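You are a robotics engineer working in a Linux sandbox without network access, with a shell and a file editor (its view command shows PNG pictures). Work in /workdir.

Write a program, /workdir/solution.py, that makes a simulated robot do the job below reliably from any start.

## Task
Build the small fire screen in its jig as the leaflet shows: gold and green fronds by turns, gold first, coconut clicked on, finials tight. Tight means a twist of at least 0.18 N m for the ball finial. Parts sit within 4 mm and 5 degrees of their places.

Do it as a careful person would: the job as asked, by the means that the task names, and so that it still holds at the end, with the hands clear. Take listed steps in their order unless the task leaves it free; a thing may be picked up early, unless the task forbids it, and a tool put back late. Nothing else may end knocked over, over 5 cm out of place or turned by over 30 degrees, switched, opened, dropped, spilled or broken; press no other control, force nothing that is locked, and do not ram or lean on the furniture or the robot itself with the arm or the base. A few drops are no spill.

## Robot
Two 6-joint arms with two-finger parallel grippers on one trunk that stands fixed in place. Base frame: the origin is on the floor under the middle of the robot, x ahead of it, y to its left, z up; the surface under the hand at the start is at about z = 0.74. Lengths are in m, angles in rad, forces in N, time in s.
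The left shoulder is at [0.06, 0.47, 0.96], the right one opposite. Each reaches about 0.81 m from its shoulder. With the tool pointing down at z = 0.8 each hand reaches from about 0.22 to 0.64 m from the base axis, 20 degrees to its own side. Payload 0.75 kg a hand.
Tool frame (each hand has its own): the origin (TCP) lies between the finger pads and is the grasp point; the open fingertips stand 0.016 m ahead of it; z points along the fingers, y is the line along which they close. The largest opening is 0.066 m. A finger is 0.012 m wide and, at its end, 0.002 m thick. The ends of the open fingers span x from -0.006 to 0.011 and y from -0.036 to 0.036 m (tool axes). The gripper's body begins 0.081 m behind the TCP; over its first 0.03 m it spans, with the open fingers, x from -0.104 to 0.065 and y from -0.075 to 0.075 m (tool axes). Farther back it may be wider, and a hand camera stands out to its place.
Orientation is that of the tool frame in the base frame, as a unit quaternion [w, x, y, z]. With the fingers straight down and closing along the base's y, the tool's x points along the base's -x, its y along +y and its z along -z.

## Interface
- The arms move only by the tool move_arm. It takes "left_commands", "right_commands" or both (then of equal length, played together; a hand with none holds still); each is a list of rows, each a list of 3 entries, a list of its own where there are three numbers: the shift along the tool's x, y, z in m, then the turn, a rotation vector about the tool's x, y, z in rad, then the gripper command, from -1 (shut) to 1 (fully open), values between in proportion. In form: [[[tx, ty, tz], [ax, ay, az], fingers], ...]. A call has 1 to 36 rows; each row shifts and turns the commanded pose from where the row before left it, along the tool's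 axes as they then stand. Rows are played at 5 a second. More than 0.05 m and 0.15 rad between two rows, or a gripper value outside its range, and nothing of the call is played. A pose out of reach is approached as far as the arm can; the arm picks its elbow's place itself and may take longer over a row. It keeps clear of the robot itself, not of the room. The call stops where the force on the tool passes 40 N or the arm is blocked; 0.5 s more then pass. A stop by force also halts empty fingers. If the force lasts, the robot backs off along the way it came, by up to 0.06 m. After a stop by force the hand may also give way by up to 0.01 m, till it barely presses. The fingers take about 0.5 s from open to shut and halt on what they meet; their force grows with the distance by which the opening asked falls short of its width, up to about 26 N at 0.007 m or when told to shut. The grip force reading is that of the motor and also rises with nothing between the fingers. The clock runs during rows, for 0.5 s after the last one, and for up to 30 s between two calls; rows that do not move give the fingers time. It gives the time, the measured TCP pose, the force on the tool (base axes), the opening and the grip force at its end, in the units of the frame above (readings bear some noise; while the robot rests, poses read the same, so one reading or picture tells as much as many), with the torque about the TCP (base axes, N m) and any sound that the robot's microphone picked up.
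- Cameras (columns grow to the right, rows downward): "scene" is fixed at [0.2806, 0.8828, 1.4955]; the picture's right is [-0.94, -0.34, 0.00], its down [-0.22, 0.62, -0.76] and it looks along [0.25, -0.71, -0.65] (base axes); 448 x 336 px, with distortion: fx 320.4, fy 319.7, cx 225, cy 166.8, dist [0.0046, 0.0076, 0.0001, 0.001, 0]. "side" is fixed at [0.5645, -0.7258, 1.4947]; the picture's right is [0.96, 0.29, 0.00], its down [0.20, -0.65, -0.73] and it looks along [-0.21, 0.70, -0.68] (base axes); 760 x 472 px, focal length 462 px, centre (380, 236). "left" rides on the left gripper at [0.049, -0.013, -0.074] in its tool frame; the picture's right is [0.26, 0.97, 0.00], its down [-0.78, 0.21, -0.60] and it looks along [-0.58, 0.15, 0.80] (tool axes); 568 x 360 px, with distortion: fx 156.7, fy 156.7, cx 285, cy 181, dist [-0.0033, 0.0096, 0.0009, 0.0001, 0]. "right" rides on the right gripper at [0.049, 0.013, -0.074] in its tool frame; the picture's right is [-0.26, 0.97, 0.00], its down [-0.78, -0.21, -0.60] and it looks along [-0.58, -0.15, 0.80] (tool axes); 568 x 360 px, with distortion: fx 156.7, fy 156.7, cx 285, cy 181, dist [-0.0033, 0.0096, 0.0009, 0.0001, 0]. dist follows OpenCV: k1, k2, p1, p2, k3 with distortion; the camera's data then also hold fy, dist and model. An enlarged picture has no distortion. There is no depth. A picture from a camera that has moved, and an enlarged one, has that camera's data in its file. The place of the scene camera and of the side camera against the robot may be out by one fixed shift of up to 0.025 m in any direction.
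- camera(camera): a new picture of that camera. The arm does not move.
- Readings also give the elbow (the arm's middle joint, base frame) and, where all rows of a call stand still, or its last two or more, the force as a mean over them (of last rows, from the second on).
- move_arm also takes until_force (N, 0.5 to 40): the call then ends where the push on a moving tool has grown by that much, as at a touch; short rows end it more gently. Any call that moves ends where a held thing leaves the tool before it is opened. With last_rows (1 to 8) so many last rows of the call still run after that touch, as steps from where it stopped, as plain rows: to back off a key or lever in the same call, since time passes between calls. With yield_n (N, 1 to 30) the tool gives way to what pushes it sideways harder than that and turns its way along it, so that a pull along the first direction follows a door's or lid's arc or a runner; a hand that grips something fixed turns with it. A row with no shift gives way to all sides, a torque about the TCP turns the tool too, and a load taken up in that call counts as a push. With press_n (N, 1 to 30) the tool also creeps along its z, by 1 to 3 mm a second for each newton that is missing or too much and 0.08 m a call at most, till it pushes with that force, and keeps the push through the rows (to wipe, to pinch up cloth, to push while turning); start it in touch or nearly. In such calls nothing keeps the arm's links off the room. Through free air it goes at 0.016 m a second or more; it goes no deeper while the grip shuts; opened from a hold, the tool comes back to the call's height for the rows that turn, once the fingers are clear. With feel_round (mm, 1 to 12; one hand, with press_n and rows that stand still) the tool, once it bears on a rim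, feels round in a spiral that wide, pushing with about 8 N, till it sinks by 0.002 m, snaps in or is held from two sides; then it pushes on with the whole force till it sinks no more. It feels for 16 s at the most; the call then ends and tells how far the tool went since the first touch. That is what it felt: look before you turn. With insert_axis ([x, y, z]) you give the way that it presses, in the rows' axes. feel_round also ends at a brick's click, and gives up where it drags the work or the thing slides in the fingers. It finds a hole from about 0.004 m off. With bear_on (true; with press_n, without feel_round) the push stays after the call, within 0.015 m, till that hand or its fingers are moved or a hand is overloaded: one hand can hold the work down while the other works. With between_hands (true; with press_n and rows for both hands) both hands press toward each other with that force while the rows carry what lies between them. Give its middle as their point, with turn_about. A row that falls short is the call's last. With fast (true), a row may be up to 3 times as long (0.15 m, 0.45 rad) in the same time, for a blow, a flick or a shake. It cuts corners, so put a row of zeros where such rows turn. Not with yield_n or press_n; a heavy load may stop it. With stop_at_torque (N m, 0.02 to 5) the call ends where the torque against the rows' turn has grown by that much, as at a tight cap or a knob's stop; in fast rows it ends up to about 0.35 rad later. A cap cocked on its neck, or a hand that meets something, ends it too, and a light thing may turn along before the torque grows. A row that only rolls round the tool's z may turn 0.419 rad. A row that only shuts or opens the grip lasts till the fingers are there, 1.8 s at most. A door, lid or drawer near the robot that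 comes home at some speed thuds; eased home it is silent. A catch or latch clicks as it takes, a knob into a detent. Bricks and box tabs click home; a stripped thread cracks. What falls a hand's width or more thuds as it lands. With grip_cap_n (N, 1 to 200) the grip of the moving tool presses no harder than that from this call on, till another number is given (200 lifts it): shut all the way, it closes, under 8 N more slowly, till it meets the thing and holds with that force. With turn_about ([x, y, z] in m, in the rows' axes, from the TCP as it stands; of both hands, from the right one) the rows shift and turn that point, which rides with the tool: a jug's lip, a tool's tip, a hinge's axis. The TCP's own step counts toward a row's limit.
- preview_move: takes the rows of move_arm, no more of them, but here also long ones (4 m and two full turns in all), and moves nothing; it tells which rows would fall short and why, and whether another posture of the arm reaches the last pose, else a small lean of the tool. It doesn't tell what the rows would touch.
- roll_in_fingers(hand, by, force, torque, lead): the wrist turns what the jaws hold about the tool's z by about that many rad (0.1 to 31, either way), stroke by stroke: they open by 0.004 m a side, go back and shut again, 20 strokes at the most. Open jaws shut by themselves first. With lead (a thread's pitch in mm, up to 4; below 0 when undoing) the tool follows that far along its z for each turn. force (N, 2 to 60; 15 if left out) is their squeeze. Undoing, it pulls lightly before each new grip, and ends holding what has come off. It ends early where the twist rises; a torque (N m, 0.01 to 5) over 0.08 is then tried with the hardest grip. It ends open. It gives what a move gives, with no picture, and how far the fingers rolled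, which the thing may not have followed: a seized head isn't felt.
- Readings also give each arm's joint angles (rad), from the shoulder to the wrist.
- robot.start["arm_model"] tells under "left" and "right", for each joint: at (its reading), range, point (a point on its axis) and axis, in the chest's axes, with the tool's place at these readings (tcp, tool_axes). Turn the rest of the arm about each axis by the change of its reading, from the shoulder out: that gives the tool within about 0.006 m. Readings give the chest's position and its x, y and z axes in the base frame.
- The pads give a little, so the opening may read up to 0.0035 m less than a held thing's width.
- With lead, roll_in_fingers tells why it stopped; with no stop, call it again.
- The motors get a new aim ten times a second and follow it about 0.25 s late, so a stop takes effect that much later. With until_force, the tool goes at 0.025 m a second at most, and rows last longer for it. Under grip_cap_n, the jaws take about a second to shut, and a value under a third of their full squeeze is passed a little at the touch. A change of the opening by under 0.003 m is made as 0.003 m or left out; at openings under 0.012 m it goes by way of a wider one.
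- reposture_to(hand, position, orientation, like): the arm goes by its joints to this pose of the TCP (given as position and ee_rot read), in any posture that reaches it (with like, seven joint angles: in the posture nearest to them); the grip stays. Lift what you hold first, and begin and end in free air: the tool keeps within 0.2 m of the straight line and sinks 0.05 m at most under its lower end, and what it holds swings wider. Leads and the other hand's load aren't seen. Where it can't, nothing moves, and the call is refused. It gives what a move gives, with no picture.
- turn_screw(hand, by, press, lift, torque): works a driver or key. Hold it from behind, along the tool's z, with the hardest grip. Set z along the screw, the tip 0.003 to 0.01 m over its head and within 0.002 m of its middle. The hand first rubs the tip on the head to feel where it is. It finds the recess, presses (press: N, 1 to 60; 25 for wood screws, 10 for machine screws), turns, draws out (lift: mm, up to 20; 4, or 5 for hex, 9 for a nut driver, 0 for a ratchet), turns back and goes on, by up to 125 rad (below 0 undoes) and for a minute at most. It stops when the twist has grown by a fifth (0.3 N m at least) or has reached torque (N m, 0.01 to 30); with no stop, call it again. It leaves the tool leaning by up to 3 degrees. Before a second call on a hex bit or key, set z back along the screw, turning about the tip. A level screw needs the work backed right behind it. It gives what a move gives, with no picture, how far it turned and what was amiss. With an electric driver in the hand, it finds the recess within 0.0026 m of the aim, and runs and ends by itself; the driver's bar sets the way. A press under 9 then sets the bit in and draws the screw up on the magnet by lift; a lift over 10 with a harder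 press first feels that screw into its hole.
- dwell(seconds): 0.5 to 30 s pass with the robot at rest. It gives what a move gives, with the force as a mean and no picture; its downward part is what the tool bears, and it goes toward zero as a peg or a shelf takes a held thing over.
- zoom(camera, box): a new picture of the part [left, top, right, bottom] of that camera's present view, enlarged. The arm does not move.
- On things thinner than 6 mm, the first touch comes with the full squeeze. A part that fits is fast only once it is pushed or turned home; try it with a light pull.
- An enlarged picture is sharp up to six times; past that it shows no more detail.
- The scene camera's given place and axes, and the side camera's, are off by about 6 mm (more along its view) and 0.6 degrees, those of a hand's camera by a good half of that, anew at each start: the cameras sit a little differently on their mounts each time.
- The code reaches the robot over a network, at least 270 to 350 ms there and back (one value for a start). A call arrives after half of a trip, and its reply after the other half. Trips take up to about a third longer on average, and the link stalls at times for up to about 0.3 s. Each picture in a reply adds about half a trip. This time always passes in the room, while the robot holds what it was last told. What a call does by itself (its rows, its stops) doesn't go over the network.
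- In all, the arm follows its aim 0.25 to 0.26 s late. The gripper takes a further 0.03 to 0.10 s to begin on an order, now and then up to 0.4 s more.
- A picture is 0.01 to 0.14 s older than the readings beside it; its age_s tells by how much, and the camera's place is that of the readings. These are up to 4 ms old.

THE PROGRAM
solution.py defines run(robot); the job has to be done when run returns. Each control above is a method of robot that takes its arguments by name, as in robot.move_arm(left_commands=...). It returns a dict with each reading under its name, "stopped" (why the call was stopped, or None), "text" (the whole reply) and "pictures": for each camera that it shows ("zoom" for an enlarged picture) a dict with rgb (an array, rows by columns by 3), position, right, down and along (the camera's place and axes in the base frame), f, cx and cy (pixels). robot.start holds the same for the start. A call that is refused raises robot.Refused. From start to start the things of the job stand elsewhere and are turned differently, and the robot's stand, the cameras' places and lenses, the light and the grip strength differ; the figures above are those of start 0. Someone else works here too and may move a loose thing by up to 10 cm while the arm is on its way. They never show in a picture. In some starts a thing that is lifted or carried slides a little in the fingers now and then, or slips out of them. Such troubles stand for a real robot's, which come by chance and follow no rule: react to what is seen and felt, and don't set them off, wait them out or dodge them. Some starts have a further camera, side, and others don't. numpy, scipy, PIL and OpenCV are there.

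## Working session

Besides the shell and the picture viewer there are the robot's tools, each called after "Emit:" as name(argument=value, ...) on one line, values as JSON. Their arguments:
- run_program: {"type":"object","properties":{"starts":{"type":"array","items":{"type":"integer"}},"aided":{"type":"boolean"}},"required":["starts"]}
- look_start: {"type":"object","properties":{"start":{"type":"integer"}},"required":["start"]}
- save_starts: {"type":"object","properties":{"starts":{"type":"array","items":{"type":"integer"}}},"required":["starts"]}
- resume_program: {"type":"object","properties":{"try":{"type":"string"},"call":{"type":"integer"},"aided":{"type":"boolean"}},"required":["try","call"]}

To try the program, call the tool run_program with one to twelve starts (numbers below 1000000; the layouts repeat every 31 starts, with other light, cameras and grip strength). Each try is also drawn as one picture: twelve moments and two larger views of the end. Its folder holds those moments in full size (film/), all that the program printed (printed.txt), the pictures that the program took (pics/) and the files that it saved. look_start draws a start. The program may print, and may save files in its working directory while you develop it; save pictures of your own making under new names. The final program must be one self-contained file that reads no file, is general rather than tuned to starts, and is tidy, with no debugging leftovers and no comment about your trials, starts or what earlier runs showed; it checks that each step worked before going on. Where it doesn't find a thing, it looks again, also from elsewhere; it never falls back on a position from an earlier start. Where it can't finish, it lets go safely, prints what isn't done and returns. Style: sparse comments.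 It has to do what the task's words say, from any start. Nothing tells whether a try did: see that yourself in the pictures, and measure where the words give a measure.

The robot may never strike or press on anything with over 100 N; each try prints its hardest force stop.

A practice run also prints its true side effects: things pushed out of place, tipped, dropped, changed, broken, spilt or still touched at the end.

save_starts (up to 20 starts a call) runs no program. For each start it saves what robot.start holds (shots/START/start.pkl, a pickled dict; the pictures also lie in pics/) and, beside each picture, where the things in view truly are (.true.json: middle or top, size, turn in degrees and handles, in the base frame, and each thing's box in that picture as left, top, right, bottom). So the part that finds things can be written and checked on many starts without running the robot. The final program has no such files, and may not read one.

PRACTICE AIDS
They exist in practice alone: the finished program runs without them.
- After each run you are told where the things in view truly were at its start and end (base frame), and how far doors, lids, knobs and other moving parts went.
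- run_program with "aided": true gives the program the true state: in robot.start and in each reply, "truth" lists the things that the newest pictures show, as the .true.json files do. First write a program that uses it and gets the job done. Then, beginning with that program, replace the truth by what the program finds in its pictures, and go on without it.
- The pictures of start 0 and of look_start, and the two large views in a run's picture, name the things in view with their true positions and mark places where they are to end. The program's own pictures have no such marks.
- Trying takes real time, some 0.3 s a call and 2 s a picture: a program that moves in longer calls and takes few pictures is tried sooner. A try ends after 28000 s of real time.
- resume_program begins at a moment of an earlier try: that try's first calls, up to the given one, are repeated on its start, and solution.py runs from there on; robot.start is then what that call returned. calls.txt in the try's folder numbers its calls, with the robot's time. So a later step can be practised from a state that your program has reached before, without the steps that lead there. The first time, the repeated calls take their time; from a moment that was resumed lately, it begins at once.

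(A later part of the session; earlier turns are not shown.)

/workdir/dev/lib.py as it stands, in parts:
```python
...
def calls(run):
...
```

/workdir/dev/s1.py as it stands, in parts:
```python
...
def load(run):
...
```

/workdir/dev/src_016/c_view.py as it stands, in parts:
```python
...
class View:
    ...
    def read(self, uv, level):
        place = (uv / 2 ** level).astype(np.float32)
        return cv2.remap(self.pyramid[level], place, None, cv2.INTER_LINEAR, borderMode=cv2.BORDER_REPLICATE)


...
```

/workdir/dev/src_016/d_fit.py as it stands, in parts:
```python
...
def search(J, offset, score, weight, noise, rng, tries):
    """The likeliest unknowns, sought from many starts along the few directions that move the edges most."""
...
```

Emit:
run_program(starts=[46,48,54,55,56,57,58,59,60,61,63,72], aided=true)

```text
start 46: the program ran to its end; ended at 1507 s after 1551 calls; force stops 0; side effects: fs gold2 on the floor; picture: runs/016_start46/film.png
truly, at the start (base frame, m): socketed copper rail middle [0.372, 0.062, 0.796], turned -91.0 degrees; plain copper rail middle [0.304, 0.062, 0.782], turned -91.0 degrees; arched foot middle [0.381, -0.364, 0.805], turned -98.0 degrees; copper upright middle [0.515, -0.382, 0.875], turned -98.0 degrees; arched foot middle [0.443, -0.494, 0.796], turned -45.0 degrees; copper upright middle [0.557, -0.443, 0.875], turned -98.0 degrees; brass mesh panel middle [0.515, 0.533, 0.859], turned 3.0 degrees; palm trunk middle [0.615, 0.096, 0.76], turned 134.0 degrees; drooping gold frond middle [0.587, 0.347, 0.813], turned -91.0 degrees; arching gold frond middle [0.522, 0.372, 0.799], turned -91.0 degrees; rising gold frond middle [0.451, 0.377, 0.794], turned -91.0 degrees; upright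 gold frond middle [0.386, 0.359, 0.816], turned -91.0 degrees; drooping green frond middle [0.576, -0.202, 0.813], turned -88.0 degrees; arching green frond middle [0.512, -0.227, 0.799], turned -89.0 degrees; rising green frond middle [0.441, -0.233, 0.794], turned -89.0 degrees; upright green frond middle [0.376, -0.216, 0.816], turned -89.0 degrees
truly, at the end (base frame, m): socketed copper rail middle [0.513, 0.06, 0.814], turned -90.0 degrees; plain copper rail middle [0.598, 0.276, 0.771], turned 130.0 degrees; arched foot middle [0.535, -0.1, 0.797], turned 90.0 degrees; copper upright middle [0.515, -0.382, 0.875], turned -98.0 degrees; arched foot middle [0.535, 0.22, 0.797], turned 90.0 degrees; copper upright middle [0.557, -0.443, 0.875], turned -98.0 degrees; brass mesh panel middle [0.515, 0.533, 0.859], turned 3.0 degrees; palm trunk middle [0.491, -0.013, 0.894], turned -90.0 degrees; drooping gold frond middle [0.489, 0.028, 0.885], turned -90.0 degrees; arching gold frond middle [0.492, 0.051, 0.919], turned -90.0 degrees; rising gold frond middle [0.196, 0.43, 0.002], turned -97.0 degrees; upright gold frond middle [0.387, 0.36, 0.816], turned -90.0 degrees; drooping green frond middle [0.489, -0.022, 0.893], turned -91.0 degrees; arching green frond middle [0.491, -0.044, 0.93], turned -90.0 degrees; rising green frond middle [0.44, -0.233, 0.794], turned -88.0 degrees; upright green frond middle [0.376, -0.217, 0.816], turned -89.0 degrees
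a move was stopped: the rising gold frond slipped out
no grip brings the rising gold frond to its place
no grip brings the rising gold frond to its place
the plain rail is not where it was expected
the rising gold frond is not where it was expected
the rising gold frond cannot be found
the rising gold frond cannot be found
the rising gold frond cannot be found
the rising gold frond cannot be found
the rising gold frond cannot be found
the rising gold frond cannot be found
the rising gold frond cannot be found
Not done: rising gold frond, rising green frond, upright gold frond, upright green frond, coconut, upright, upright, panel, plain rail, finial, finial

start 48: the program ran to its end; ended at 968 s after 527 calls; force stops 0; side effects: none; picture: runs/016_start48/film.png
truly, at the start (base frame, m): socketed copper rail middle [0.373, 0.097, 0.796], turned -87.0 degrees; plain copper rail middle [0.304, 0.094, 0.782], turned -87.0 degrees; arched foot middle [0.626, -0.388, 0.787], turned -155.0 degrees; copper upright middle [0.509, -0.321, 0.875], turned -94.0 degrees; arched foot middle [0.484, -0.469, 0.787], turned 115.0 degrees; copper upright middle [0.555, -0.38, 0.875], turned -94.0 degrees; brass mesh panel middle [0.575, 0.587, 0.859], turned 3.0 degrees; palm trunk middle [0.526, 0.283, 0.761], turned -148.0 degrees; drooping gold frond middle [0.606, 0.366, 0.813], turned -88.0 degrees; arching gold frond middle [0.54, 0.387, 0.799], turned -88.0 degrees; rising gold frond middle [0.469, 0.389, 0.794], turned -88.0 degrees; upright gold frond middle [0.405, 0.369, 0.816], turned -88.0 degrees; drooping green frond middle [0.598, -0.149, 0.813], turned -90.0 degrees; arching green frond middle [0.533, -0.173, 0.799], turned -90.0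 degrees; rising green frond middle [0.462, -0.177, 0.794], turned -90.0 degrees; upright green frond middle [0.397, -0.159, 0.816], turned -90.0 degrees
truly, at the end (base frame, m): socketed copper rail middle [0.514, 0.11, 0.814], turned -90.0 degrees; plain copper rail middle [0.304, 0.094, 0.782], turned -87.0 degrees; arched foot middle [0.535, 0.27, 0.797], turned -90.0 degrees; copper upright middle [0.509, -0.321, 0.875], turned -94.0 degrees; arched foot middle [0.535, -0.05, 0.797], turned 90.0 degrees; copper upright middle [0.555, -0.38, 0.875], turned -94.0 degrees; brass mesh panel middle [0.575, 0.587, 0.859], turned 3.0 degrees; palm trunk middle [0.492, 0.037, 0.894], turned -90.0 degrees; drooping gold frond middle [0.49, 0.079, 0.885], turned -90.0 degrees; arching gold frond middle [0.494, 0.102, 0.922], turned -90.0 degrees; rising gold frond middle [0.49, 0.106, 0.966], turned -90.0 degrees; upright gold frond middle [0.405, 0.369, 0.816], turned -88.0 degrees; drooping green frond middle [0.49, 0.027, 0.893], turned -90.0 degrees; arching green frond middle [0.492, 0.005, 0.929], turned -91.0 degrees; rising green frond middle [0.381, 0.19, 0.767], turned 179.0 degrees; upright green frond middle [0.398, -0.16, 0.816], turned -90.0 degrees
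a move was stopped: the arching gold frond slipped out
no grip brings the arching gold frond to its place
no grip brings the arching gold frond to its place
no grip brings the arching gold frond to its place
the arching gold frond has moved
the fingers missed the rising green frond
the rising green frond has moved
the fingers missed the rising green frond
the fingers missed the rising green frond
the fingers missed the rising green frond
the fingers missed the rising green frond
the fingers missed the rising green frond
the fingers missed the rising green frond
the fingers missed the rising green frond
the fingers missed the rising green frond
the fingers missed the rising green frond
the fingers missed the rising green frond
Not done: rising green frond, upright gold frond, upright green frond, coconut, upright, upright, panel, plain rail, finial, finial

start 54: the program ran to its end; ended at 1316 s after 824 calls; force stops 1, the hardest at 41 N; side effects: none; picture: runs/016_start54/film.png
truly, at the start (base frame, m): socketed copper rail middle [0.389, 0.052, 0.796], turned -90.0 degrees; plain copper rail middle [0.321, 0.052, 0.782], turned -90.0 degrees; arched foot middle [0.752, -0.328, 0.796], turned 74.0 degrees; copper upright middle [0.636, -0.337, 0.875], turned -89.0 degrees; arched foot middle [0.553, -0.442, 0.796], turned -112.0 degrees; copper upright middle [0.687, -0.391, 0.875], turned -89.0 degrees; brass mesh panel middle [0.461, 0.549, 0.859], turned 8.0 degrees; palm trunk middle [0.492, 0.155, 0.763], turned 124.0 degrees; drooping gold frond middle [0.579, 0.342, 0.813], turned -84.0 degrees; arching gold frond middle [0.511, 0.359, 0.799], turned -84.0 degrees; rising gold frond middle [0.44, 0.355, 0.794], turned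 -84.0 degrees; upright gold frond middle [0.378, 0.33, 0.816], turned -84.0 degrees; drooping green frond middle [0.598, -0.199, 0.813], turned -90.0 degrees; arching green frond middle [0.533, -0.223, 0.799], turned -90.0 degrees; rising green frond middle [0.462, -0.227, 0.794], turned -90.0 degrees; upright green frond middle [0.397, -0.209, 0.816], turned -90.0 degrees
truly, at the end (base frame, m): socketed copper rail middle [0.513, 0.06, 0.814], turned -90.0 degrees; plain copper rail middle [0.325, 0.067, 0.782], turned -89.0 degrees; arched foot middle [0.535, -0.1, 0.797], turned 90.0 degrees; copper upright middle [0.431, -0.449, 0.857], turned -61.0 degrees; arched foot middle [0.535, 0.22, 0.797], turned 90.0 degrees; copper upright middle [0.307, -0.358, 0.857], turned 150.0 degrees; brass mesh panel middle [0.461, 0.549, 0.859], turned 8.0 degrees; palm trunk middle [0.49, -0.012, 0.894], turned -90.0 degrees; drooping gold frond middle [0.488, 0.029, 0.884], turned -90.0 degrees; arching gold frond middle [0.491, 0.053, 0.922], turned -90.0 degrees; rising gold frond middle [0.486, 0.056, 0.968], turned -90.0 degrees; upright gold frond middle [0.489, 0.04, 1.005], turned -90.0 degrees; drooping green frond middle [0.488, -0.022, 0.893], turned -90.0 degrees; arching green frond middle [0.49, -0.045, 0.931], turned -90.0 degrees; rising green frond middle [0.486, -0.048, 0.974], turned -90.0 degrees; upright green frond middle [0.37, -0.15, 0.831], turned -107.0 degrees
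the foot has moved
no grip brings the foot to its place
no grip brings the foot to its place
no grip brings the foot to its place
no grip brings the foot to its place
no grip brings the foot to its place
no grip brings the foot to its place
no grip brings the foot to its place
no grip brings the foot to its place
the fingers missed the rising green frond
the fingers missed the rising green frond
the fingers missed the rising green frond
the fingers missed the upright green frond
the upright green frond has moved
the upright green frond has moved
a move was stopped: stopped in row 4 (right hand): the held thing left the tool; the commanded pose is now the measured one
a move was stopped: the upright green frond slipped out
the upright green frond is not where it was expected
the upright green frond is not where it was expected
a move was stopped: stopped in row 3 (right hand): the force on the tool passed its limit at 41 N (the readings are from after the stop); the commanded pose is now the measured one
Not done: upright green frond, coconut, upright, upright, panel, plain rail, finial, finial

start 55: the program ran to its end; ended at 1574 s after 980 calls; force stops 1, the hardest at 40 N; side effects: none; picture: runs/016_start55/film.png
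truly, at the start (base frame, m): socketed copper rail middle [0.366, 0.158, 0.796], turned -89.0 degrees; plain copper rail middle [0.298, 0.157, 0.782], turned -89.0 degrees; arched foot middle [0.344, -0.405, 0.787], turned -120.0 degrees; copper upright middle [0.523, -0.305, 0.875], turned -96.0 degrees; arched foot middle [0.677, -0.182, 0.787], turned -22.0 degrees; copper upright middle [0.567, -0.365, 0.875], turned -96.0 degrees; brass mesh panel middle [0.471, 0.646, 0.859], turned -18.0 degrees; palm trunk middle [0.392, 0.413, 0.768], turned 26.0 degrees; drooping gold frond middle [0.614, 0.44, 0.813], turned -85.0 degrees; arching gold frond middle [0.548, 0.459, 0.799], turned -85.0 degrees; rising gold frond middle [0.476, 0.456, 0.794], turned -85.0 degrees; upright gold frond middle [0.414, 0.433, 0.816], turned -85.0 degrees; drooping green frond middle [0.589, -0.127, 0.813], turned -93.0 degrees; arching green frond middle [0.523, -0.147, 0.799], turned -93.0 degrees; rising green frond middle [0.452, -0.146, 0.794], turned -93.0 degrees; upright green frond middle [0.389, -0.124, 0.816], turned -94.0 degrees
truly, at the end (base frame, m): socketed copper rail middle [0.513, 0.16, 0.814], turned -90.0 degrees; plain copper rail middle [0.298, 0.156, 0.782], turned -89.0 degrees; arched foot middle [0.535, 0.32, 0.797], turned 90.0 degrees; copper upright middle [0.523, -0.305, 0.875], turned -96.0 degrees; arched foot middle [0.535, 0.0, 0.797], turned 90.0 degrees; copper upright middle [0.567, -0.365, 0.875], turned -96.0 degrees; brass mesh panel middle [0.471, 0.646, 0.859], turned -18.0 degrees; palm trunk middle [0.491, 0.087, 0.894], turned -90.0 degrees; drooping gold frond middle [0.488, 0.129, 0.884], turned -88.0 degrees; arching gold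 frond middle [0.491, 0.153, 0.922], turned -88.0 degrees; rising gold frond middle [0.487, 0.156, 0.968], turned -89.0 degrees; upright gold frond middle [0.49, 0.137, 1.005], turned -90.0 degrees; drooping green frond middle [0.49, 0.077, 0.893], turned -88.0 degrees; arching green frond middle [0.493, 0.054, 0.931], turned -88.0 degrees; rising green frond middle [0.488, 0.053, 0.977], turned -90.0 degrees; upright green frond middle [0.491, 0.069, 1.012], turned -90.0 degrees
the rising gold frond sticks to the gold rack
the rising gold frond is not where it was expected
the fingers missed the rising gold frond
the rising gold frond has moved
the fingers missed the rising gold frond
the rising gold frond is not where it was expected
a move was stopped: the rising gold frond slipped out
the rising gold frond has moved
the coconut does not sit in its place
the coconut sticks to the trunk
the coconut has moved
the coconut does not go in
a move was stopped: the coconut slipped out
the coconut does not go in
the coconut does not go in
a move was stopped: the coconut slipped out
the coconut does not go in
the coconut does not go in
a move was stopped: the coconut slipped out
Not done: coconut, upright, upright, panel, plain rail, finial, finial

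start 56: the program ran to its end; ended at 624 s after 348 calls; force stops 0; side effects: none; picture: runs/016_start56/film.png
truly, at the start (base frame, m): socketed copper rail middle [0.439, 0.11, 0.796], turned -90.0 degrees; plain copper rail middle [0.37, 0.11, 0.782], turned -90.0 degrees; arched foot middle [0.547, -0.452, 0.787], turned -56.0 degrees; copper upright middle [0.58, -0.315, 0.875], turned -90.0 degrees; arched foot middle [0.351, -0.448, 0.755], turned 58.0 degrees; copper upright middle [0.63, -0.37, 0.875], turned -90.0 degrees; brass mesh panel middle [0.576, 0.591, 0.859], turned 2.0 degrees; palm trunk middle [0.546, 0.314, 0.75], turned 111.0 degrees; drooping gold frond middle [0.648, 0.37, 0.813], turned -90.0 degrees; arching gold frond middle [0.583, 0.394, 0.799], turned -90.0 degrees; rising gold frond middle [0.703, 0.281, 0.742], turned 152.0 degrees; upright gold frond middle [0.447, 0.379, 0.816], turned -90.0 degrees; drooping green frond middle [0.635, -0.16, 0.813], turned -96.0 degrees; arching green frond middle [0.568, -0.178, 0.799], turned -96.0 degrees; rising green frond middle [0.497, -0.174, 0.794], turned -96.0 degrees; upright green frond middle [0.434, -0.15, 0.816], turned -96.0 degrees
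truly, at the end (base frame, m): socketed copper rail middle [0.564, 0.11, 0.814], turned -90.0 degrees; plain copper rail middle [0.37, 0.11, 0.782], turned -90.0 degrees; arched foot middle [0.585, 0.27, 0.797], turned 90.0 degrees; copper upright middle [0.58, -0.315, 0.875], turned -90.0 degrees; arched foot middle [0.585, -0.05, 0.797], turned -90.0 degrees; copper upright middle [0.63, -0.37, 0.875], turned -90.0 degrees; brass mesh panel middle [0.576, 0.591, 0.859], turned 2.0 degrees; palm trunk middle [0.541, 0.038, 0.894], turned -90.0 degrees; drooping gold frond middle [0.539, 0.079, 0.885], turned -90.0 degrees; arching gold frond middle [0.542, 0.101, 0.919], turned -90.0 degrees; rising gold frond middle [0.703, 0.281, 0.742], turned 152.0 degrees; upright gold frond middle [0.448, 0.379, 0.816], turned -90.0 degrees; drooping green frond middle [0.539, 0.027, 0.893], turned -90.0 degrees; arching green frond middle [0.54, 0.006, 0.93], turned -90.0 degrees; rising green frond middle [0.497, -0.174, 0.794], turned -96.0 degrees; upright green frond middle [0.434, -0.15, 0.816], turned -96.0 degrees
no grip moves the trunk aside
no grip brings the rising gold frond to its place
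no grip brings the rising gold frond to its place
no grip brings the rising gold frond to its place
no grip brings the rising gold frond to its place
no grip brings the rising gold frond to its place
no grip brings the rising gold frond to its place
no grip brings the rising gold frond to its place
no grip brings the rising gold frond to its place
no grip brings the rising gold frond to its place
no grip brings the rising gold frond to its place
no grip brings the rising gold frond to its place
no grip brings the rising gold frond to its place
Not done: rising gold frond, rising green frond, upright gold frond, upright green frond, coconut, upright, upright, panel, plain rail, finial, finial

start 57: the program ran to its end; ended at 664 s after 383 calls; force stops 0; side effects: none; picture: runs/016_start57/film.png
truly, at the start (base frame, m): socketed copper rail middle [0.379, 0.016, 0.796], turned -88.0 degrees; plain copper rail middle [0.31, 0.014, 0.782], turned -88.0 degrees; arched foot middle [0.501, -0.37, 0.761], turned -162.0 degrees; copper upright middle [0.566, -0.442, 0.875], turned -98.0 degrees; arched foot middle [0.492, -0.515, 0.796], turned 108.0 degrees; copper upright middle [0.607, -0.502, 0.875], turned -97.0 degrees; brass mesh panel middle [0.481, 0.491, 0.859], turned 19.0 degrees; palm trunk middle [0.566, 0.169, 0.76], turned 71.0 degrees; drooping gold frond middle [0.598, 0.269, 0.813], turned -90.0 degrees; arching gold frond middle [0.533, 0.293, 0.799], turned -90.0 degrees; rising gold frond middle [0.462, 0.297, 0.794], turned -90.0 degrees; upright gold frond middle [0.397, 0.279, 0.816], turned -90.0 degrees; drooping green frond middle [0.678, -0.252, 0.813], turned -93.0 degrees; arching green frond middle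 [0.612, -0.273, 0.799], turned -93.0 degrees; rising green frond middle [0.54, -0.273, 0.794], turned -93.0 degrees; upright green frond middle [0.477, -0.252, 0.816], turned -93.0 degrees
truly, at the end (base frame, m): socketed copper rail middle [0.513, 0.01, 0.814], turned -90.0 degrees; plain copper rail middle [0.31, 0.014, 0.782], turned -88.0 degrees; arched foot middle [0.535, -0.15, 0.797], turned -90.0 degrees; copper upright middle [0.566, -0.442, 0.875], turned -98.0 degrees; arched foot middle [0.535, 0.17, 0.797], turned -90.0 degrees; copper upright middle [0.607, -0.502, 0.875], turned -97.0 degrees; brass mesh panel middle [0.481, 0.491, 0.859], turned 19.0 degrees; palm trunk middle [0.491, -0.063, 0.894], turned -90.0 degrees; drooping gold frond middle [0.489, -0.022, 0.885], turned -90.0 degrees; arching gold frond middle [0.492, 0.001, 0.919], turned -90.0 degrees; rising gold frond middle [0.572, -0.048, 0.761], turned -103.0 degrees; upright gold frond middle [0.399, 0.279, 0.816], turned -90.0 degrees; drooping green frond middle [0.489, -0.073, 0.893], turned -89.0 degrees; arching green frond middle [0.491, -0.094, 0.929], turned -90.0 degrees; rising green frond middle [0.54, -0.273, 0.794], turned -92.0 degrees; upright green frond middle [0.477, -0.252, 0.816], turned -93.0 degrees
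no clear path for the left arm
no grip moves the trunk aside
a move was refused: it found no way there; nothing moved
no grip moves the trunk aside
no grip moves the trunk aside
no grip moves the trunk aside
no grip moves the trunk aside
no grip moves the trunk aside
no grip moves the trunk aside
the left arm cannot follow a straight line
the rising gold frond has moved
a move was stopped: the rising gold frond slipped out
no grip brings the rising gold frond to its place
no grip brings the rising gold frond to its place
no grip brings the rising gold frond to its place
no grip brings the rising gold frond to its place
no grip brings the rising gold frond to its place
no grip brings the rising gold frond to its place
no grip brings the rising gold frond to its place
no grip brings the rising gold frond to its place
no grip brings the rising gold frond to its place
Not done: rising gold frond, rising green frond, upright gold frond, upright green frond, coconut, upright, upright, panel, plain rail, finial, finial

start 58: the program ran to its end; ended at 2107 s after 1114 calls; force stops 0; side effects: none; picture: runs/016_start58/film.png
truly, at the start (base frame, m): socketed copper rail middle [0.378, 0.115, 0.796], turned -89.0 degrees; plain copper rail middle [0.309, 0.114, 0.782], turned -89.0 degrees; arched foot middle [0.381, -0.443, 0.796], turned 113.0 degrees; copper upright middle [0.557, -0.366, 0.875], turned -96.0 degrees; arched foot middle [0.509, -0.468, 0.796], turned 0.0 degrees; copper upright middle [0.601, -0.425, 0.875], turned -96.0 degrees; brass mesh panel middle [0.476, 0.599, 0.859], turned 2.0 degrees; palm trunk middle [0.616, 0.172, 0.76], turned 96.0 degrees; drooping gold frond middle [0.576, 0.376, 0.813], turned -92.0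 degrees; arching gold frond middle [0.512, 0.403, 0.799], turned -92.0 degrees; rising gold frond middle [0.441, 0.409, 0.794], turned -92.0 degrees; upright gold frond middle [0.376, 0.394, 0.816], turned -92.0 degrees; drooping green frond middle [0.656, -0.149, 0.813], turned -85.0 degrees; arching green frond middle [0.594, -0.178, 0.799], turned -85.0 degrees; rising green frond middle [0.523, -0.188, 0.794], turned -85.0 degrees; upright green frond middle [0.457, -0.175, 0.816], turned -85.0 degrees
truly, at the end (base frame, m): socketed copper rail middle [0.514, 0.11, 0.814], turned -90.0 degrees; plain copper rail middle [0.535, 0.109, 1.026], turned 90.0 degrees; arched foot middle [0.535, 0.27, 0.797], turned 90.0 degrees; copper upright middle [0.535, 0.27, 0.935], turned 20.0 degrees; arched foot middle [0.535, -0.05, 0.797], turned 90.0 degrees; copper upright middle [0.535, -0.05, 0.935], turned -26.0 degrees; brass mesh panel middle [0.535, 0.11, 0.917], turned -90.0 degrees; palm trunk middle [0.493, 0.037, 0.894], turned -90.0 degrees; drooping gold frond middle [0.49, 0.079, 0.885], turned -90.0 degrees; arching gold frond middle [0.494, 0.102, 0.922], turned -90.0 degrees; rising gold frond middle [0.491, 0.106, 0.968], turned -91.0 degrees; upright gold frond middle [0.495, 0.087, 1.005], turned -92.0 degrees; drooping green frond middle [0.49, 0.027, 0.893], turned -90.0 degrees; arching green frond middle [0.493, 0.004, 0.931], turned -91.0 degrees; rising green frond middle [0.488, 0.003, 0.978], turned -93.0 degrees; upright green frond middle [0.495, 0.019, 1.012], turned -90.0 degrees
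a move was stopped: the trunk slipped out
a move was stopped: the trunk slipped out
the right arm cannot follow a straight line
The fire screen is built.

start 59: the program ran to its end; ended at 1281 s after 953 calls; force stops 0; side effects: none; picture: runs/016_start59/film.png
truly, at the start (base frame, m): socketed copper rail middle [0.423, 0.128, 0.796], turned -89.0 degrees; plain copper rail middle [0.354, 0.127, 0.782], turned -89.0 degrees; arched foot middle [0.48, -0.431, 0.787], turned 112.0 degrees; copper upright middle [0.664, -0.327, 0.875], turned -99.0 degrees; arched foot middle [0.617, -0.374, 0.796], turned 171.0 degrees; copper upright middle [0.705, -0.39, 0.875], turned -99.0 degrees; brass mesh panel middle [0.572, 0.601, 0.859], turned -3.0 degrees; palm trunk middle [0.583, 0.231, 0.76], turned -150.0 degrees; drooping gold frond middle [0.648, 0.37, 0.813], turned -90.0 degrees; arching gold frond middle [0.583, 0.393, 0.799], turned -90.0 degrees; rising gold frond middle [0.512, 0.397, 0.794], turned -90.0 degrees; upright gold frond middle [0.447, 0.379, 0.816], turned -90.0 degrees; drooping green frond middle [0.648, -0.149, 0.813], turned -90.0 degrees; arching green frond middle [0.583, -0.173, 0.799], turned -90.0 degrees; rising green frond middle [0.512, -0.177, 0.794], turned -90.0 degrees; upright green frond middle [0.447, -0.159, 0.816], turned -90.0 degrees
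truly, at the end (base frame, m): socketed copper rail middle [0.563, 0.11, 0.814], turned -90.0 degrees; plain copper rail middle [0.353, 0.124, 0.782], turned -89.0 degrees; arched foot middle [0.585, -0.05, 0.797], turned 90.0 degrees; copper upright middle [0.664, -0.327, 0.875], turned -99.0 degrees; arched foot middle [0.585, 0.27, 0.797], turned -90.0 degrees; copper upright middle [0.705, -0.39, 0.875], turned -99.0 degrees; brass mesh panel middle [0.572, 0.601, 0.859], turned -3.0 degrees; palm trunk middle [0.542, 0.037, 0.894], turned -90.0 degrees; drooping gold frond middle [0.539, 0.079, 0.884], turned -90.0 degrees; arching gold frond middle [0.542, 0.102, 0.921], turned -90.0 degrees; rising gold frond middle [0.539, 0.106, 0.967], turned -90.0 degrees; upright gold frond middle [0.382, 0.433, 0.782], turned -108.0 degrees; drooping green frond middle [0.539, 0.027, 0.893], turned -90.0 degrees; arching green frond middle [0.542, 0.006, 0.929], turned -90.0 degrees; rising green frond middle [0.538, 0.002, 0.978], turned -90.0 degrees; upright green frond middle [0.448, -0.159, 0.816], turned -90.0 degrees
the fingers missed the rising gold frond
a move was stopped: the rising gold frond slipped out
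the fingers missed the rising green frond
a move was stopped: the rising green frond slipped out
the fingers missed the rising green frond
the rising green frond has moved
the fingers missed the rising green frond
the fingers missed the rising green frond
the rising green frond has moved
a move was stopped: the upright gold frond slipped out
the upright gold frond is not where it was expected
a move was stopped: the upright gold frond slipped out
the upright gold frond sticks to the gold rack
the upright gold frond sticks to the gold rack
the upright gold frond is not where it was expected
the upright gold frond cannot be found
Not done: upright gold frond, upright green frond, coconut, upright, upright, panel, plain rail, finial, finial

start 60: the program ran to its end; ended at 2247 s after 1727 calls; force stops 0; side effects: none; picture: runs/016_start60/film.png
truly, at the start (base frame, m): socketed copper rail middle [0.389, 0.06, 0.796], turned -90.0 degrees; plain copper rail middle [0.32, 0.06, 0.782], turned -90.0 degrees; arched foot middle [0.417, -0.451, 0.8], turned 10.0 degrees; copper upright middle [0.503, -0.404, 0.875], turned -90.0 degrees; arched foot middle [0.641, -0.44, 0.787], turned 170.0 degrees; copper upright middle [0.553, -0.459, 0.875], turned -90.0 degrees; brass mesh panel middle [0.462, 0.524, 0.859], turned 13.0 degrees; palm trunk middle [0.511, 0.264, 0.75], turned 112.0 degrees; drooping gold frond middle [0.598, 0.32, 0.813], turned -90.0 degrees; arching gold frond middle [0.533, 0.344, 0.799], turned -90.0 degrees; rising gold frond middle [0.462, 0.347, 0.794], turned -90.0 degrees; upright gold frond middle [0.397, 0.329, 0.816], turned -90.0 degrees; drooping green frond middle [0.649, -0.198, 0.813], turned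 -88.0 degrees; arching green frond middle [0.585, -0.224, 0.799], turned -88.0 degrees; rising green frond middle [0.514, -0.231, 0.794], turned -88.0 degrees; upright green frond middle [0.449, -0.215, 0.816], turned -88.0 degrees
truly, at the end (base frame, m): socketed copper rail middle [0.513, 0.06, 0.814], turned -90.0 degrees; plain copper rail middle [0.379, 0.218, 0.77], turned -81.0 degrees; arched foot middle [0.535, 0.22, 0.797], turned 90.0 degrees; copper upright middle [0.533, 0.22, 0.936], turned 74.0 degrees; arched foot middle [0.535, -0.1, 0.797], turned 90.0 degrees; copper upright middle [0.534, -0.1, 0.936], turned -71.0 degrees; brass mesh panel middle [0.528, 0.06, 0.917], turned -90.0 degrees; palm trunk middle [0.491, -0.012, 0.894], turned -90.0 degrees; drooping gold frond middle [0.489, 0.029, 0.884], turned -90.0 degrees; arching gold frond middle [0.492, 0.053, 0.922], turned -90.0 degrees; rising gold frond middle [0.488, 0.056, 0.968], turned -90.0 degrees; upright gold frond middle [0.491, 0.037, 1.005], turned -91.0 degrees; drooping green frond middle [0.489, -0.023, 0.893], turned -90.0 degrees; arching green frond middle [0.492, -0.045, 0.931], turned -90.0 degrees; rising green frond middle [0.487, -0.047, 0.977], turned -91.0 degrees; upright green frond middle [0.492, -0.031, 1.012], turned -90.0 degrees
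a move was stopped: the trunk slipped out
a move was stopped: the rising green frond slipped out
a move was stopped: the rising green frond slipped out
the fingers missed the upright green frond
the upright green frond has moved
the upright green frond has moved
the upright green frond has moved
a move was stopped: the coconut slipped out
the coconut cannot be found
the coconut cannot be found
the coconut cannot be found
the coconut cannot be found
the coconut does not go in
the left arm cannot follow a straight line
a move was stopped: the plain rail slipped out
no grip brings the plain rail to its place
no grip brings the plain rail to its place
no grip brings the plain rail to its place
no grip brings the plain rail to its place
no grip brings the plain rail to its place
no grip brings the plain rail to its place
no grip brings the plain rail to its place
no grip brings the plain rail to its place
no grip brings the plain rail to its place
no grip brings the plain rail to its place
Not done: plain rail, finial, finial

start 61: the program ran to its end; ended at 1052 s after 686 calls; force stops 1, the hardest at 43 N; side effects: none; picture: runs/016_start61/film.png
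truly, at the start (base frame, m): socketed copper rail middle [0.37, 0.12, 0.796], turned -92.0 degrees; plain copper rail middle [0.301, 0.122, 0.782], turned -92.0 degrees; arched foot middle [0.368, -0.391, 0.796], turned 107.0 degrees; copper upright middle [0.551, -0.334, 0.875], turned -96.0 degrees; arched foot middle [0.431, -0.462, 0.787], turned -99.0 degrees; copper upright middle [0.596, -0.393, 0.875], turned -96.0 degrees; brass mesh panel middle [0.543, 0.601, 0.859], turned -11.0 degrees; palm trunk middle [0.557, 0.259, 0.761], turned -165.0 degrees; drooping gold frond middle [0.598, 0.369, 0.813], turned -90.0 degrees; arching gold frond middle [0.533, 0.393, 0.799], turned -90.0 degrees; rising gold frond middle [0.462, 0.397, 0.794], turned -90.0 degrees; upright gold frond middle [0.397, 0.379, 0.816], turned -90.0 degrees; drooping green frond middle [0.681, -0.156, 0.813], turned -90.0 degrees; arching green frond middle [0.616, -0.179, 0.799], turned -90.0 degrees; rising green frond middle [0.545, -0.182, 0.794], turned -90.0 degrees; upright green frond middle [0.481, -0.163, 0.816], turned -91.0 degrees
truly, at the end (base frame, m): socketed copper rail middle [0.514, 0.11, 0.814], turned -90.0 degrees; plain copper rail middle [0.301, 0.119, 0.782], turned -91.0 degrees; arched foot middle [0.535, -0.05, 0.797], turned -90.0 degrees; copper upright middle [0.551, -0.334, 0.875], turned -96.0 degrees; arched foot middle [0.535, 0.27, 0.797], turned -90.0 degrees; copper upright middle [0.596, -0.393, 0.875], turned -96.0 degrees; brass mesh panel middle [0.543, 0.601, 0.859], turned -11.0 degrees; palm trunk middle [0.491, 0.037, 0.894], turned -90.0 degrees; drooping gold frond middle [0.489, 0.078, 0.884], turned -90.0 degrees; arching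 gold frond middle [0.491, 0.102, 0.922], turned -90.0 degrees; rising gold frond middle [0.487, 0.106, 0.966], turned -90.0 degrees; upright gold frond middle [0.358, 0.354, 0.816], turned -90.0 degrees; drooping green frond middle [0.489, 0.027, 0.893], turned -90.0 degrees; arching green frond middle [0.491, 0.005, 0.929], turned -90.0 degrees; rising green frond middle [0.487, 0.001, 0.977], turned -90.0 degrees; upright green frond middle [0.481, -0.163, 0.816], turned -90.0 degrees
a move was stopped: the rising green frond slipped out
the fingers missed the upright gold frond
the upright gold frond has moved
the upright gold frond has moved
the upright gold frond has moved
a move was stopped: the upright gold frond slipped out
the upright gold frond cannot be found
the fingers missed the upright gold frond
the fingers missed the upright gold frond
a move was stopped: the upright gold frond slipped out
Not done: upright gold frond, upright green frond, coconut, upright, upright, panel, plain rail, finial, finial

start 63: the program ran to its end; ended at 1690 s after 1701 calls; force stops 0; side effects: fs green2 on the floor; picture: runs/016_start63/film.png
truly, at the start (base frame, m): socketed copper rail middle [0.422, 0.014, 0.796], turned -93.0 degrees; plain copper rail middle [0.354, 0.017, 0.782], turned -93.0 degrees; arched foot middle [0.497, -0.526, 0.804], turned 176.0 degrees; copper upright middle [0.59, -0.447, 0.875], turned -97.0 degrees; arched foot middle [0.449, -0.561, 0.796], turned 175.0 degrees; copper upright middle [0.633, -0.508, 0.875], turned -97.0 degrees; brass mesh panel middle [0.524, 0.436, 0.859], turned 2.0 degrees; palm trunk middle [0.584, 0.509, 0.76], turned 166.0 degrees; drooping gold frond middle [0.648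, 0.269, 0.813], turned -90.0 degrees; arching gold frond middle [0.583, 0.293, 0.799], turned -90.0 degrees; rising gold frond middle [0.512, 0.297, 0.794], turned -90.0 degrees; upright gold frond middle [0.447, 0.279, 0.816], turned -90.0 degrees; drooping green frond middle [0.637, -0.253, 0.813], turned -89.0 degrees; arching green frond middle [0.572, -0.277, 0.799], turned -90.0 degrees; rising green frond middle [0.501, -0.282, 0.794], turned -89.0 degrees; upright green frond middle [0.437, -0.264, 0.816], turned -90.0 degrees
truly, at the end (base frame, m): socketed copper rail middle [0.563, 0.01, 0.814], turned -90.0 degrees; plain copper rail middle [0.354, 0.017, 0.782], turned -93.0 degrees; arched foot middle [0.585, -0.15, 0.797], turned -90.0 degrees; copper upright middle [0.59, -0.447, 0.875], turned -97.0 degrees; arched foot middle [0.585, 0.17, 0.797], turned -90.0 degrees; copper upright middle [0.633, -0.508, 0.875], turned -97.0 degrees; brass mesh panel middle [0.524, 0.436, 0.859], turned 2.0 degrees; palm trunk middle [0.541, -0.062, 0.894], turned -90.0 degrees; drooping gold frond middle [0.539, -0.021, 0.884], turned -90.0 degrees; arching gold frond middle [0.541, 0.003, 0.922], turned -90.0 degrees; rising gold frond middle [0.537, 0.007, 0.967], turned -90.0 degrees; upright gold frond middle [0.447, 0.279, 0.816], turned -90.0 degrees; drooping green frond middle [0.539, -0.072, 0.893], turned -90.0 degrees; arching green frond middle [0.541, -0.094, 0.929], turned -90.0 degrees; rising green frond middle [0.717, -0.252, 0.002], turned -51.0 degrees; upright green frond middle [0.44, -0.263, 0.816], turned -90.0 degrees
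the arching gold frond has moved
the fingers missed the arching gold frond
the fingers missed the arching gold frond
a move was stopped: the rising green frond slipped out
the rising green frond cannot be found
the rising green frond cannot be found
the rising green frond cannot be found
the rising green frond cannot be found
the rising green frond cannot be found
the rising green frond cannot be found
the rising green frond cannot be found
the rising green frond cannot be found
no grip brings the rising green frond to its place
no grip brings the rising green frond to its place
no grip brings the rising green frond to its place
Not done: rising green frond, upright gold frond, upright green frond, coconut, upright, upright, panel, plain rail, finial, finial

start 72: the program ran to its end; ended at 916 s after 664 calls; force stops 0; side effects: fs green2 on the floor; picture: runs/016_start72/film.png
truly, at the start (base frame, m): socketed copper rail middle [0.439, 0.11, 0.796], turned -90.0 degrees; plain copper rail middle [0.37, 0.11, 0.782], turned -90.0 degrees; arched foot middle [0.483, -0.319, 0.796], turned -70.0 degrees; copper upright middle [0.597, -0.35, 0.875], turned -99.0 degrees; arched foot middle [0.413, -0.482, 0.752], turned -75.0 degrees; copper upright middle [0.638, -0.412, 0.875], turned -99.0 degrees; brass mesh panel middle [0.562, 0.598, 0.859], turned -7.0 degrees; palm trunk middle [0.566, 0.314, 0.75], turned 111.0 degrees; drooping gold frond middle [0.648, 0.369, 0.813], turned -90.0 degrees; arching gold frond middle [0.583, 0.393, 0.799], turned -90.0 degrees; rising gold frond middle [0.664, 0.387, 0.768], turned 168.0 degrees; upright gold frond middle [0.447, 0.379, 0.816], turned -90.0 degrees; drooping green frond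 middle [0.664, -0.174, 0.813], turned -90.0 degrees; arching green frond middle [0.599, -0.198, 0.799], turned -90.0 degrees; rising green frond middle [0.528, -0.202, 0.794], turned -90.0 degrees; upright green frond middle [0.463, -0.184, 0.816], turned -90.0 degrees
truly, at the end (base frame, m): socketed copper rail middle [0.564, 0.11, 0.814], turned -90.0 degrees; plain copper rail middle [0.37, 0.11, 0.782], turned -90.0 degrees; arched foot middle [0.585, 0.27, 0.797], turned 90.0 degrees; copper upright middle [0.597, -0.35, 0.875], turned -99.0 degrees; arched foot middle [0.585, -0.05, 0.797], turned -90.0 degrees; copper upright middle [0.638, -0.412, 0.875], turned -99.0 degrees; brass mesh panel middle [0.562, 0.598, 0.859], turned -7.0 degrees; palm trunk middle [0.542, 0.037, 0.894], turned -90.0 degrees; drooping gold frond middle [0.54, 0.079, 0.885], turned -90.0 degrees; arching gold frond middle [0.542, 0.101, 0.919], turned -90.0 degrees; rising gold frond middle [0.539, 0.106, 0.969], turned -90.0 degrees; upright gold frond middle [0.448, 0.379, 0.816], turned -90.0 degrees; drooping green frond middle [0.539, 0.027, 0.893], turned -90.0 degrees; arching green frond middle [0.541, 0.006, 0.93], turned -90.0 degrees; rising green frond middle [0.399, 0.386, 0.011], turned -156.0 degrees; upright green frond middle [0.463, -0.184, 0.816], turned -90.0 degrees
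no grip brings the rising gold frond to its place
no grip brings the rising gold frond to its place
no grip brings the rising gold frond to its place
the fingers missed the rising gold frond
the fingers missed the rising gold frond
the rising gold frond has moved
the fingers missed the rising gold frond
the fingers missed the rising gold frond
a move was stopped: the rising green frond slipped out
the rising green frond cannot be found
no grip brings the rising green frond to its place
no grip brings the rising green frond to its place
no grip brings the rising green frond to its place
no grip brings the rising green frond to its place
no grip brings the rising green frond to its place
no grip brings the rising green frond to its place
no grip brings the rising green frond to its place
no grip brings the rising green frond to its place
no grip brings the rising green frond to its place
no grip brings the rising green frond to its place
Not done: rising green frond, upright gold frond, upright green frond, coconut, upright, upright, panel, plain rail, finial, finial
```

```bash
cd /workdir; cat > dev/gw.py <<'E'
"frond grips off the hub: point, width, outcome"
import sys,glob,re
from collections import defaultdict
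D=defaultdict(list)
for f in sorted(glob.glob(f'/workdir/runs/{sys.argv[1]}*/log.txt')):
    legs=[];L=open(f).read().split('\n')
    for i,l in enumerate(L):
        if ' plan ' in l: legs=re.findall(r"(fit|hand over|keep) (left|right) at \[(.*?)\]",l)
        if ' travel ' in l: arm=l.split('travel ')[1].split()[0]
        m=re.search(r'grip (\w+) \w+ frond ([\d.]+) ([\d.]+)',l)
        if m and m[3]!='20.8':
            p=[x[2] for x in legs if x[1]==arm][-1].replace('-','').split(', ')[1]
            nxt=next((x for x in L[i+1:] if 'TROUBLE' in x or '=====' in x or ' -- ' in x),'')
            D[m[1],int(p),m[3]].append(m[2]+('s' if 'slipped' in nxt or 'left the tool' in nxt else '')+(f'({f.split("start")[1][:2]}@{l[1:].split()[0]})' if 'slipped' in nxt and '016' in f else ''))
for k in sorted(D): print(k,*D[k])
E
python dev/gw.py 01
```

```text
('arching', 0, '20.800000000000004') 19.2 19.6s 19.6 19.8 19.6
('arching', 0, '8.0') 7.4
('arching', 24, '5.0') 4.8
('arching', 34, '2.0') 4.6
('arching', 34, '5.0') 5.1 5.3 4.5
('arching', 48, '2.0') 5.3 5.3
('arching', 48, '30.2') 29.6 0.0
('arching', 48, '5.0') 4.8 5.2 5.8
('arching', 64, '28.8') 0.0 29.8
('arching', 64, '5.0') 5.4 5.3 5.2
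('arching', 78, '5.0') 4.4 4.8 4.5
('drooping', 0, '20.800000000000004') 19.6 19.6 19.6 19.6 19.8 19.6 19.6
('drooping', 27, '5.0') 4.5s 4.8s
('drooping', 35, '5.0') 4.2
('rising', 0, '20.800000000000004') 19.6 19.6 19.6
('rising', 0, '8.0') 7.2 7.4 7.3 7.0
('rising', 42, '28.8') 28.8s(46@345) 0.0 0.0 28.5 0.0 28.5 12.8 28.6s(55@422) 28.7s(57@365) 28.4 0.0 12.0 19.3 28.3 28.5 28.2s(60@414) 28.1s(60@434) 28.4s(61@399) 28.6 28.6 28.2s(63@409) 0.0 28.0s(72@436)
('rising', 42, '5.0') 5.5 5.5 5.3 5.3 4.6
('rising', 53, '27.7') 0.0 0.0 0.0 0.0 29.1s(59@391) 28.0s(59@474) 0.0 0.0 29.2
('rising', 53, '5.0') 5.0 5.7 5.4 5.4 5.5 5.5 5.5 5.3 5.4 5.4 5.7 5.8 5.4 5.4 5.3
('rising', 64, '24.6') 0.0 0.0 0.0 27.9 28.6 0.0 0.0 0.0 28.6 28.4 0.0
('rising', 76, '5.0') 4.5
('upright', 27, '5.0') 4.6 4.5
('upright', 34, '5.0') 5.3
('upright', 40, '5.0') 5.4 5.3 5.3 5.4 5.4 5.4 5.3 4.6 5.4 5.4
('upright', 46, '22.0') 23.0 23.1 22.7 23.1
('upright', 46, '5.0') 4.8
('upright', 52, '5.0') 3.9 4.0
```

```bash
cd /workdir; ./st 016 0 | cut -c1-80; grep -n "TROUBLE\|=====" runs/016_start55/log.txt | tail -14 | cut -c1-90 | sed 's/^[0-9]*://'
```

```text
46: 9 [1551 1506s c235] END ['rising gold frond'] | 
48: 10 [527 968s c107] END ['rising green frond'] | 
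54: 12 [824 1315s c158] END ['upright green frond'] | 
55: 13 [980 1574s c170] END ['coconut'] | 
56: 9 [348 624s c107] END ['rising gold frond'] | 
57: 9 [382 664s c100] END ['rising gold frond'] | 
58: 20 [1114 2107s c126] END [] | 
59: 11 [953 1281s c164] END ['upright gold frond'] | 
60: 17 [1727 2247s c358] END ['plain rail'] | 
61: 11 [686 1052s c108] END ['upright gold frond'] | 
63: 10 [1701 1690s c213] END ['rising green frond'] | 
72: 10 [664 916s c151] END ['rising green frond'] | 
[546 963s c119] ===== upright gold frond call 546
[582 1011s c123] ===== upright green frond call 582
[681 1125s c135] TROUBLE the coconut does not sit in its place
[696 1150s c141] TROUBLE the coconut sticks to the trunk
[700 1165s c146] TROUBLE the coconut has moved
[749 1236s c153] TROUBLE the coconut does not go in
[750 1241s c153] TROUBLE a move was stopped: the coconut slipped out
[807 1320s c160] TROUBLE the coconut does not go in
[849 1381s c162] TROUBLE the coconut does not go in
[850 1385s c162] TROUBLE a move was stopped: the coconut slipped out
[911 1473s c168] TROUBLE the coconut does not go in
[978 1568s c170] TROUBLE the coconut does not go in
[979 1570s c170] TROUBLE a move was stopped: the coconut slipped out
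[979 1570s c170] TROUBLE giving up on the coconut
```

```bash
cd /workdir; ./ls_ 016_start55 583 700 150 | head -90
```

```text
589 find coconut [([1., 12.]), ([1., 20.]), ([0., 460.])] [(0.2, [828, 61, 749]), (0.2, [822, 52, 744])]
592 find coconut [([0.56, 72.]), ([0.45, 44.]), ([0.04, 596.])] [(0.1, [588, 98, 757]), (0.1, [587, 101, 750])]
595 find coconut [([0.85, 80.]), ([0.76, 84.]), ([0., 536.])] [(0.2, [586, 89, 759]), (0.2, [594, 92, 748])]
634 find coconut [([0.41, 756.]), ([0.62, 720.]), ([0.96, 704.])] [(2.1, [289, -194, 758]), (2.1, [291, -186, 761])]
634 plan coconut [inf 6.45] ['lay down right at [0, 0, 15] tilt 9>11 0.8 1.1', 'fit left at [0, 0, 15] tilt 35>34 0.8 1.3']
637 look coconut [rd] [0.1 -0.3 0.4] [-0.9 0.7 0.4] coconut:1.00 foot rack:1.00
639 grip coconut 21.1 22.0
640 glide 0 [0. -0.5 0.] [0. -0.2 0.1] [0.7 0.8 -3.2] [0.1 -0.09 -0.03] 
642 look coconut [rs] [-0.4 -0.3 0.4] [-0.6 -0.1 2.5] coconut:0.95 foot rack:0.98
645 look coconut [rl] [0. -0.2 -0.1] [-1. -0.7 -0.8] coconut:0.88 rail rack:0.98
650 look coconut [rl] [0.2 -0.5 -0.7] [-1.1 -0.2 1.8] coconut:0.96 rail rack:0.98
651 plan coconut [2.57] ['fit left at [0, 0, 15] tilt 36>34 0.7 1.3']
655 look coconut [ld] [0.2 -0.2 0.1] [1. 0.2 -0.3] coconut:0.99 rail rack:1.00
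657 grip coconut 21.0 22.0
658 glide 0 [0.3 -0.1 0.1] [0. -0.3 -0.1] [0.3 -1. -3.1] [-0.04 -0.09 0.08] 
660 look coconut [lr] [0.3 -0.5 0.6] [-0.3 0.2 2.3] coconut:0.93 rail rack:0.99
664 look coconut [lds] [-0. -0.6 -0.6] [1.3 -0.4 0.8] coconut:0.89 trunk:0.73
667 look coconut [ls] [-0.3 -0.3 -0.4] [-0.5 0.4 0.] coconut:0.86 trunk:0.60
669 glide 0 [0.5 -0.2 1.9] [-0.2 -0. 0.2] [-2. 1. 0.7] [0.02 -0.1 0.05] 
669 level 0 4.6
670 glide -3 [0.7 -0. 0.5] [-0.1 -0.1 -0.] [0. 0.8 2.5] [0. 0.04 -0.03] 
670 level 0 2.5
673 look coconut [ls] [-0.2 0. 0.4] [-0.6 0.5 0.6] coconut:0.88 trunk:0.59
673 misfit [2.88 2.9 1.14] [0.1 2.9 2.9] [-0.9 0.7 0.8]
674 glide -10 [0.5 3.5 -0.2] [0.1 0.1 0.3] [-3.7 3.4 3.9] [-0.1 0.06 0.] 
675 glide -14 [0.8 3.4 0.5] [0.1 0.1 0.4] [-1.5 3.2 5.9] [-0.02 0.11 -0.02] 
676 glide -18 [1. 3.4 -0.5] [0.2 0.2 0.1] [-4.2 4.6 8.8] [-0.08 -0.03 0.07] heard: snap
681 look coconut [ld] [-0.4 2.5 -0.7] [0.9 0.2 0.9] coconut:0.91 trunk:0.74
681 misfit [-0.18 3.8 1.42] [-0.5 3.8 -0.2] [1.4 -0.1 0.9]
681 TROUBLE the coconut does not sit in its place
682 plan coconut [2.98] ['fit left at [0, 0, 15] tilt 32>33 1.4 1.4']
685 look coconut [ld] [-0.2 -0.1 -0.1] [-0.4 0.6 0.8] coconut:0.90 trunk:0.78
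687 grip coconut 20.8 22.0
688 glide 2 [0.7 3. -9.] [0.8 0.6 0.1] [-4.7 3.5 -9.3] [0.04 -0.05 -0.01] 
690 look coconut [ld] [0. -0.7 -0.6] [-3. -1.1 1.3] coconut:0.74 trunk:0.72
691 glide 2 [2.5 5. -11.9] [1.2 1.1 0.6] [-5.6 3.7 -11.2] [0. -0.07 0.09] 
693 look coconut [ld] [-0.2 -0.7 -0.6] [-3.7 -1.4 0.1] coconut:0.74 trunk:1.00
696 TROUBLE the coconut sticks to the trunk
696 plan coconut [4.] ['fit left at [0, 0, 15] tilt 38>34 1.5 1.4']
700 look coconut [ld] [-4.5 -7.1 -5.1] [-1.3 -0.3 0.1] coconut:0.71 trunk:0.36
700 TROUBLE the coconut has moved
```

```bash
cd /workdir; python - <<'E'
import sys; sys.path.insert(0,'dev')
import pickle,glob,re
from collections import Counter
C=Counter()
for f in glob.glob('runs/01[56]*/calls.pkl'):
    h=open(f,'rb')
    try:
        while 1:
            c=pickle.load(h)
            for m in re.findall('heard.*',c['r'].get('text','')): C[re.sub(r'\d+','N',m)[:60]]+=1
    except EOFError: pass
print(C)
E
grep "TROUBLE\|=====" runs/016_start60/log.txt | tail -24 | head -15 | cut -c1-90
```

```text
Counter({'heard: thud': 17, 'heard: snap': 8, 'heard: thud, thud': 5, 'heard: thud, thud, thud, thud': 1, 'heard: thud, thud, thud': 1})
[595 1065s c128] ===== upright green frond call 595
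[655 1120s c136] TROUBLE a move was stopped: the coconut slipped out
[812 1215s c154] TROUBLE the coconut cannot be found
[971 1348s c172] TROUBLE the coconut cannot be found
[1130 1480s c191] TROUBLE the coconut cannot be found
[1289 1610s c208] TROUBLE the coconut cannot be found
[1459 1824s c224] TROUBLE the coconut does not go in
[1524 1906s c226] ===== coconut call 1524
[1560 1970s c230] ===== upright call 1560
[1587 2017s c232] ===== upright call 1587
[1623 2079s c236] ===== panel call 1623
[1713 2211s c243] TROUBLE the left arm cannot follow a straight line
[1714 2226s c254] TROUBLE a move was stopped: the plain rail slipped out
[1726 2228s c265] TROUBLE no grip brings the plain rail to its place
[1727 2247s c276] TROUBLE no grip brings the plain rail to its place
```

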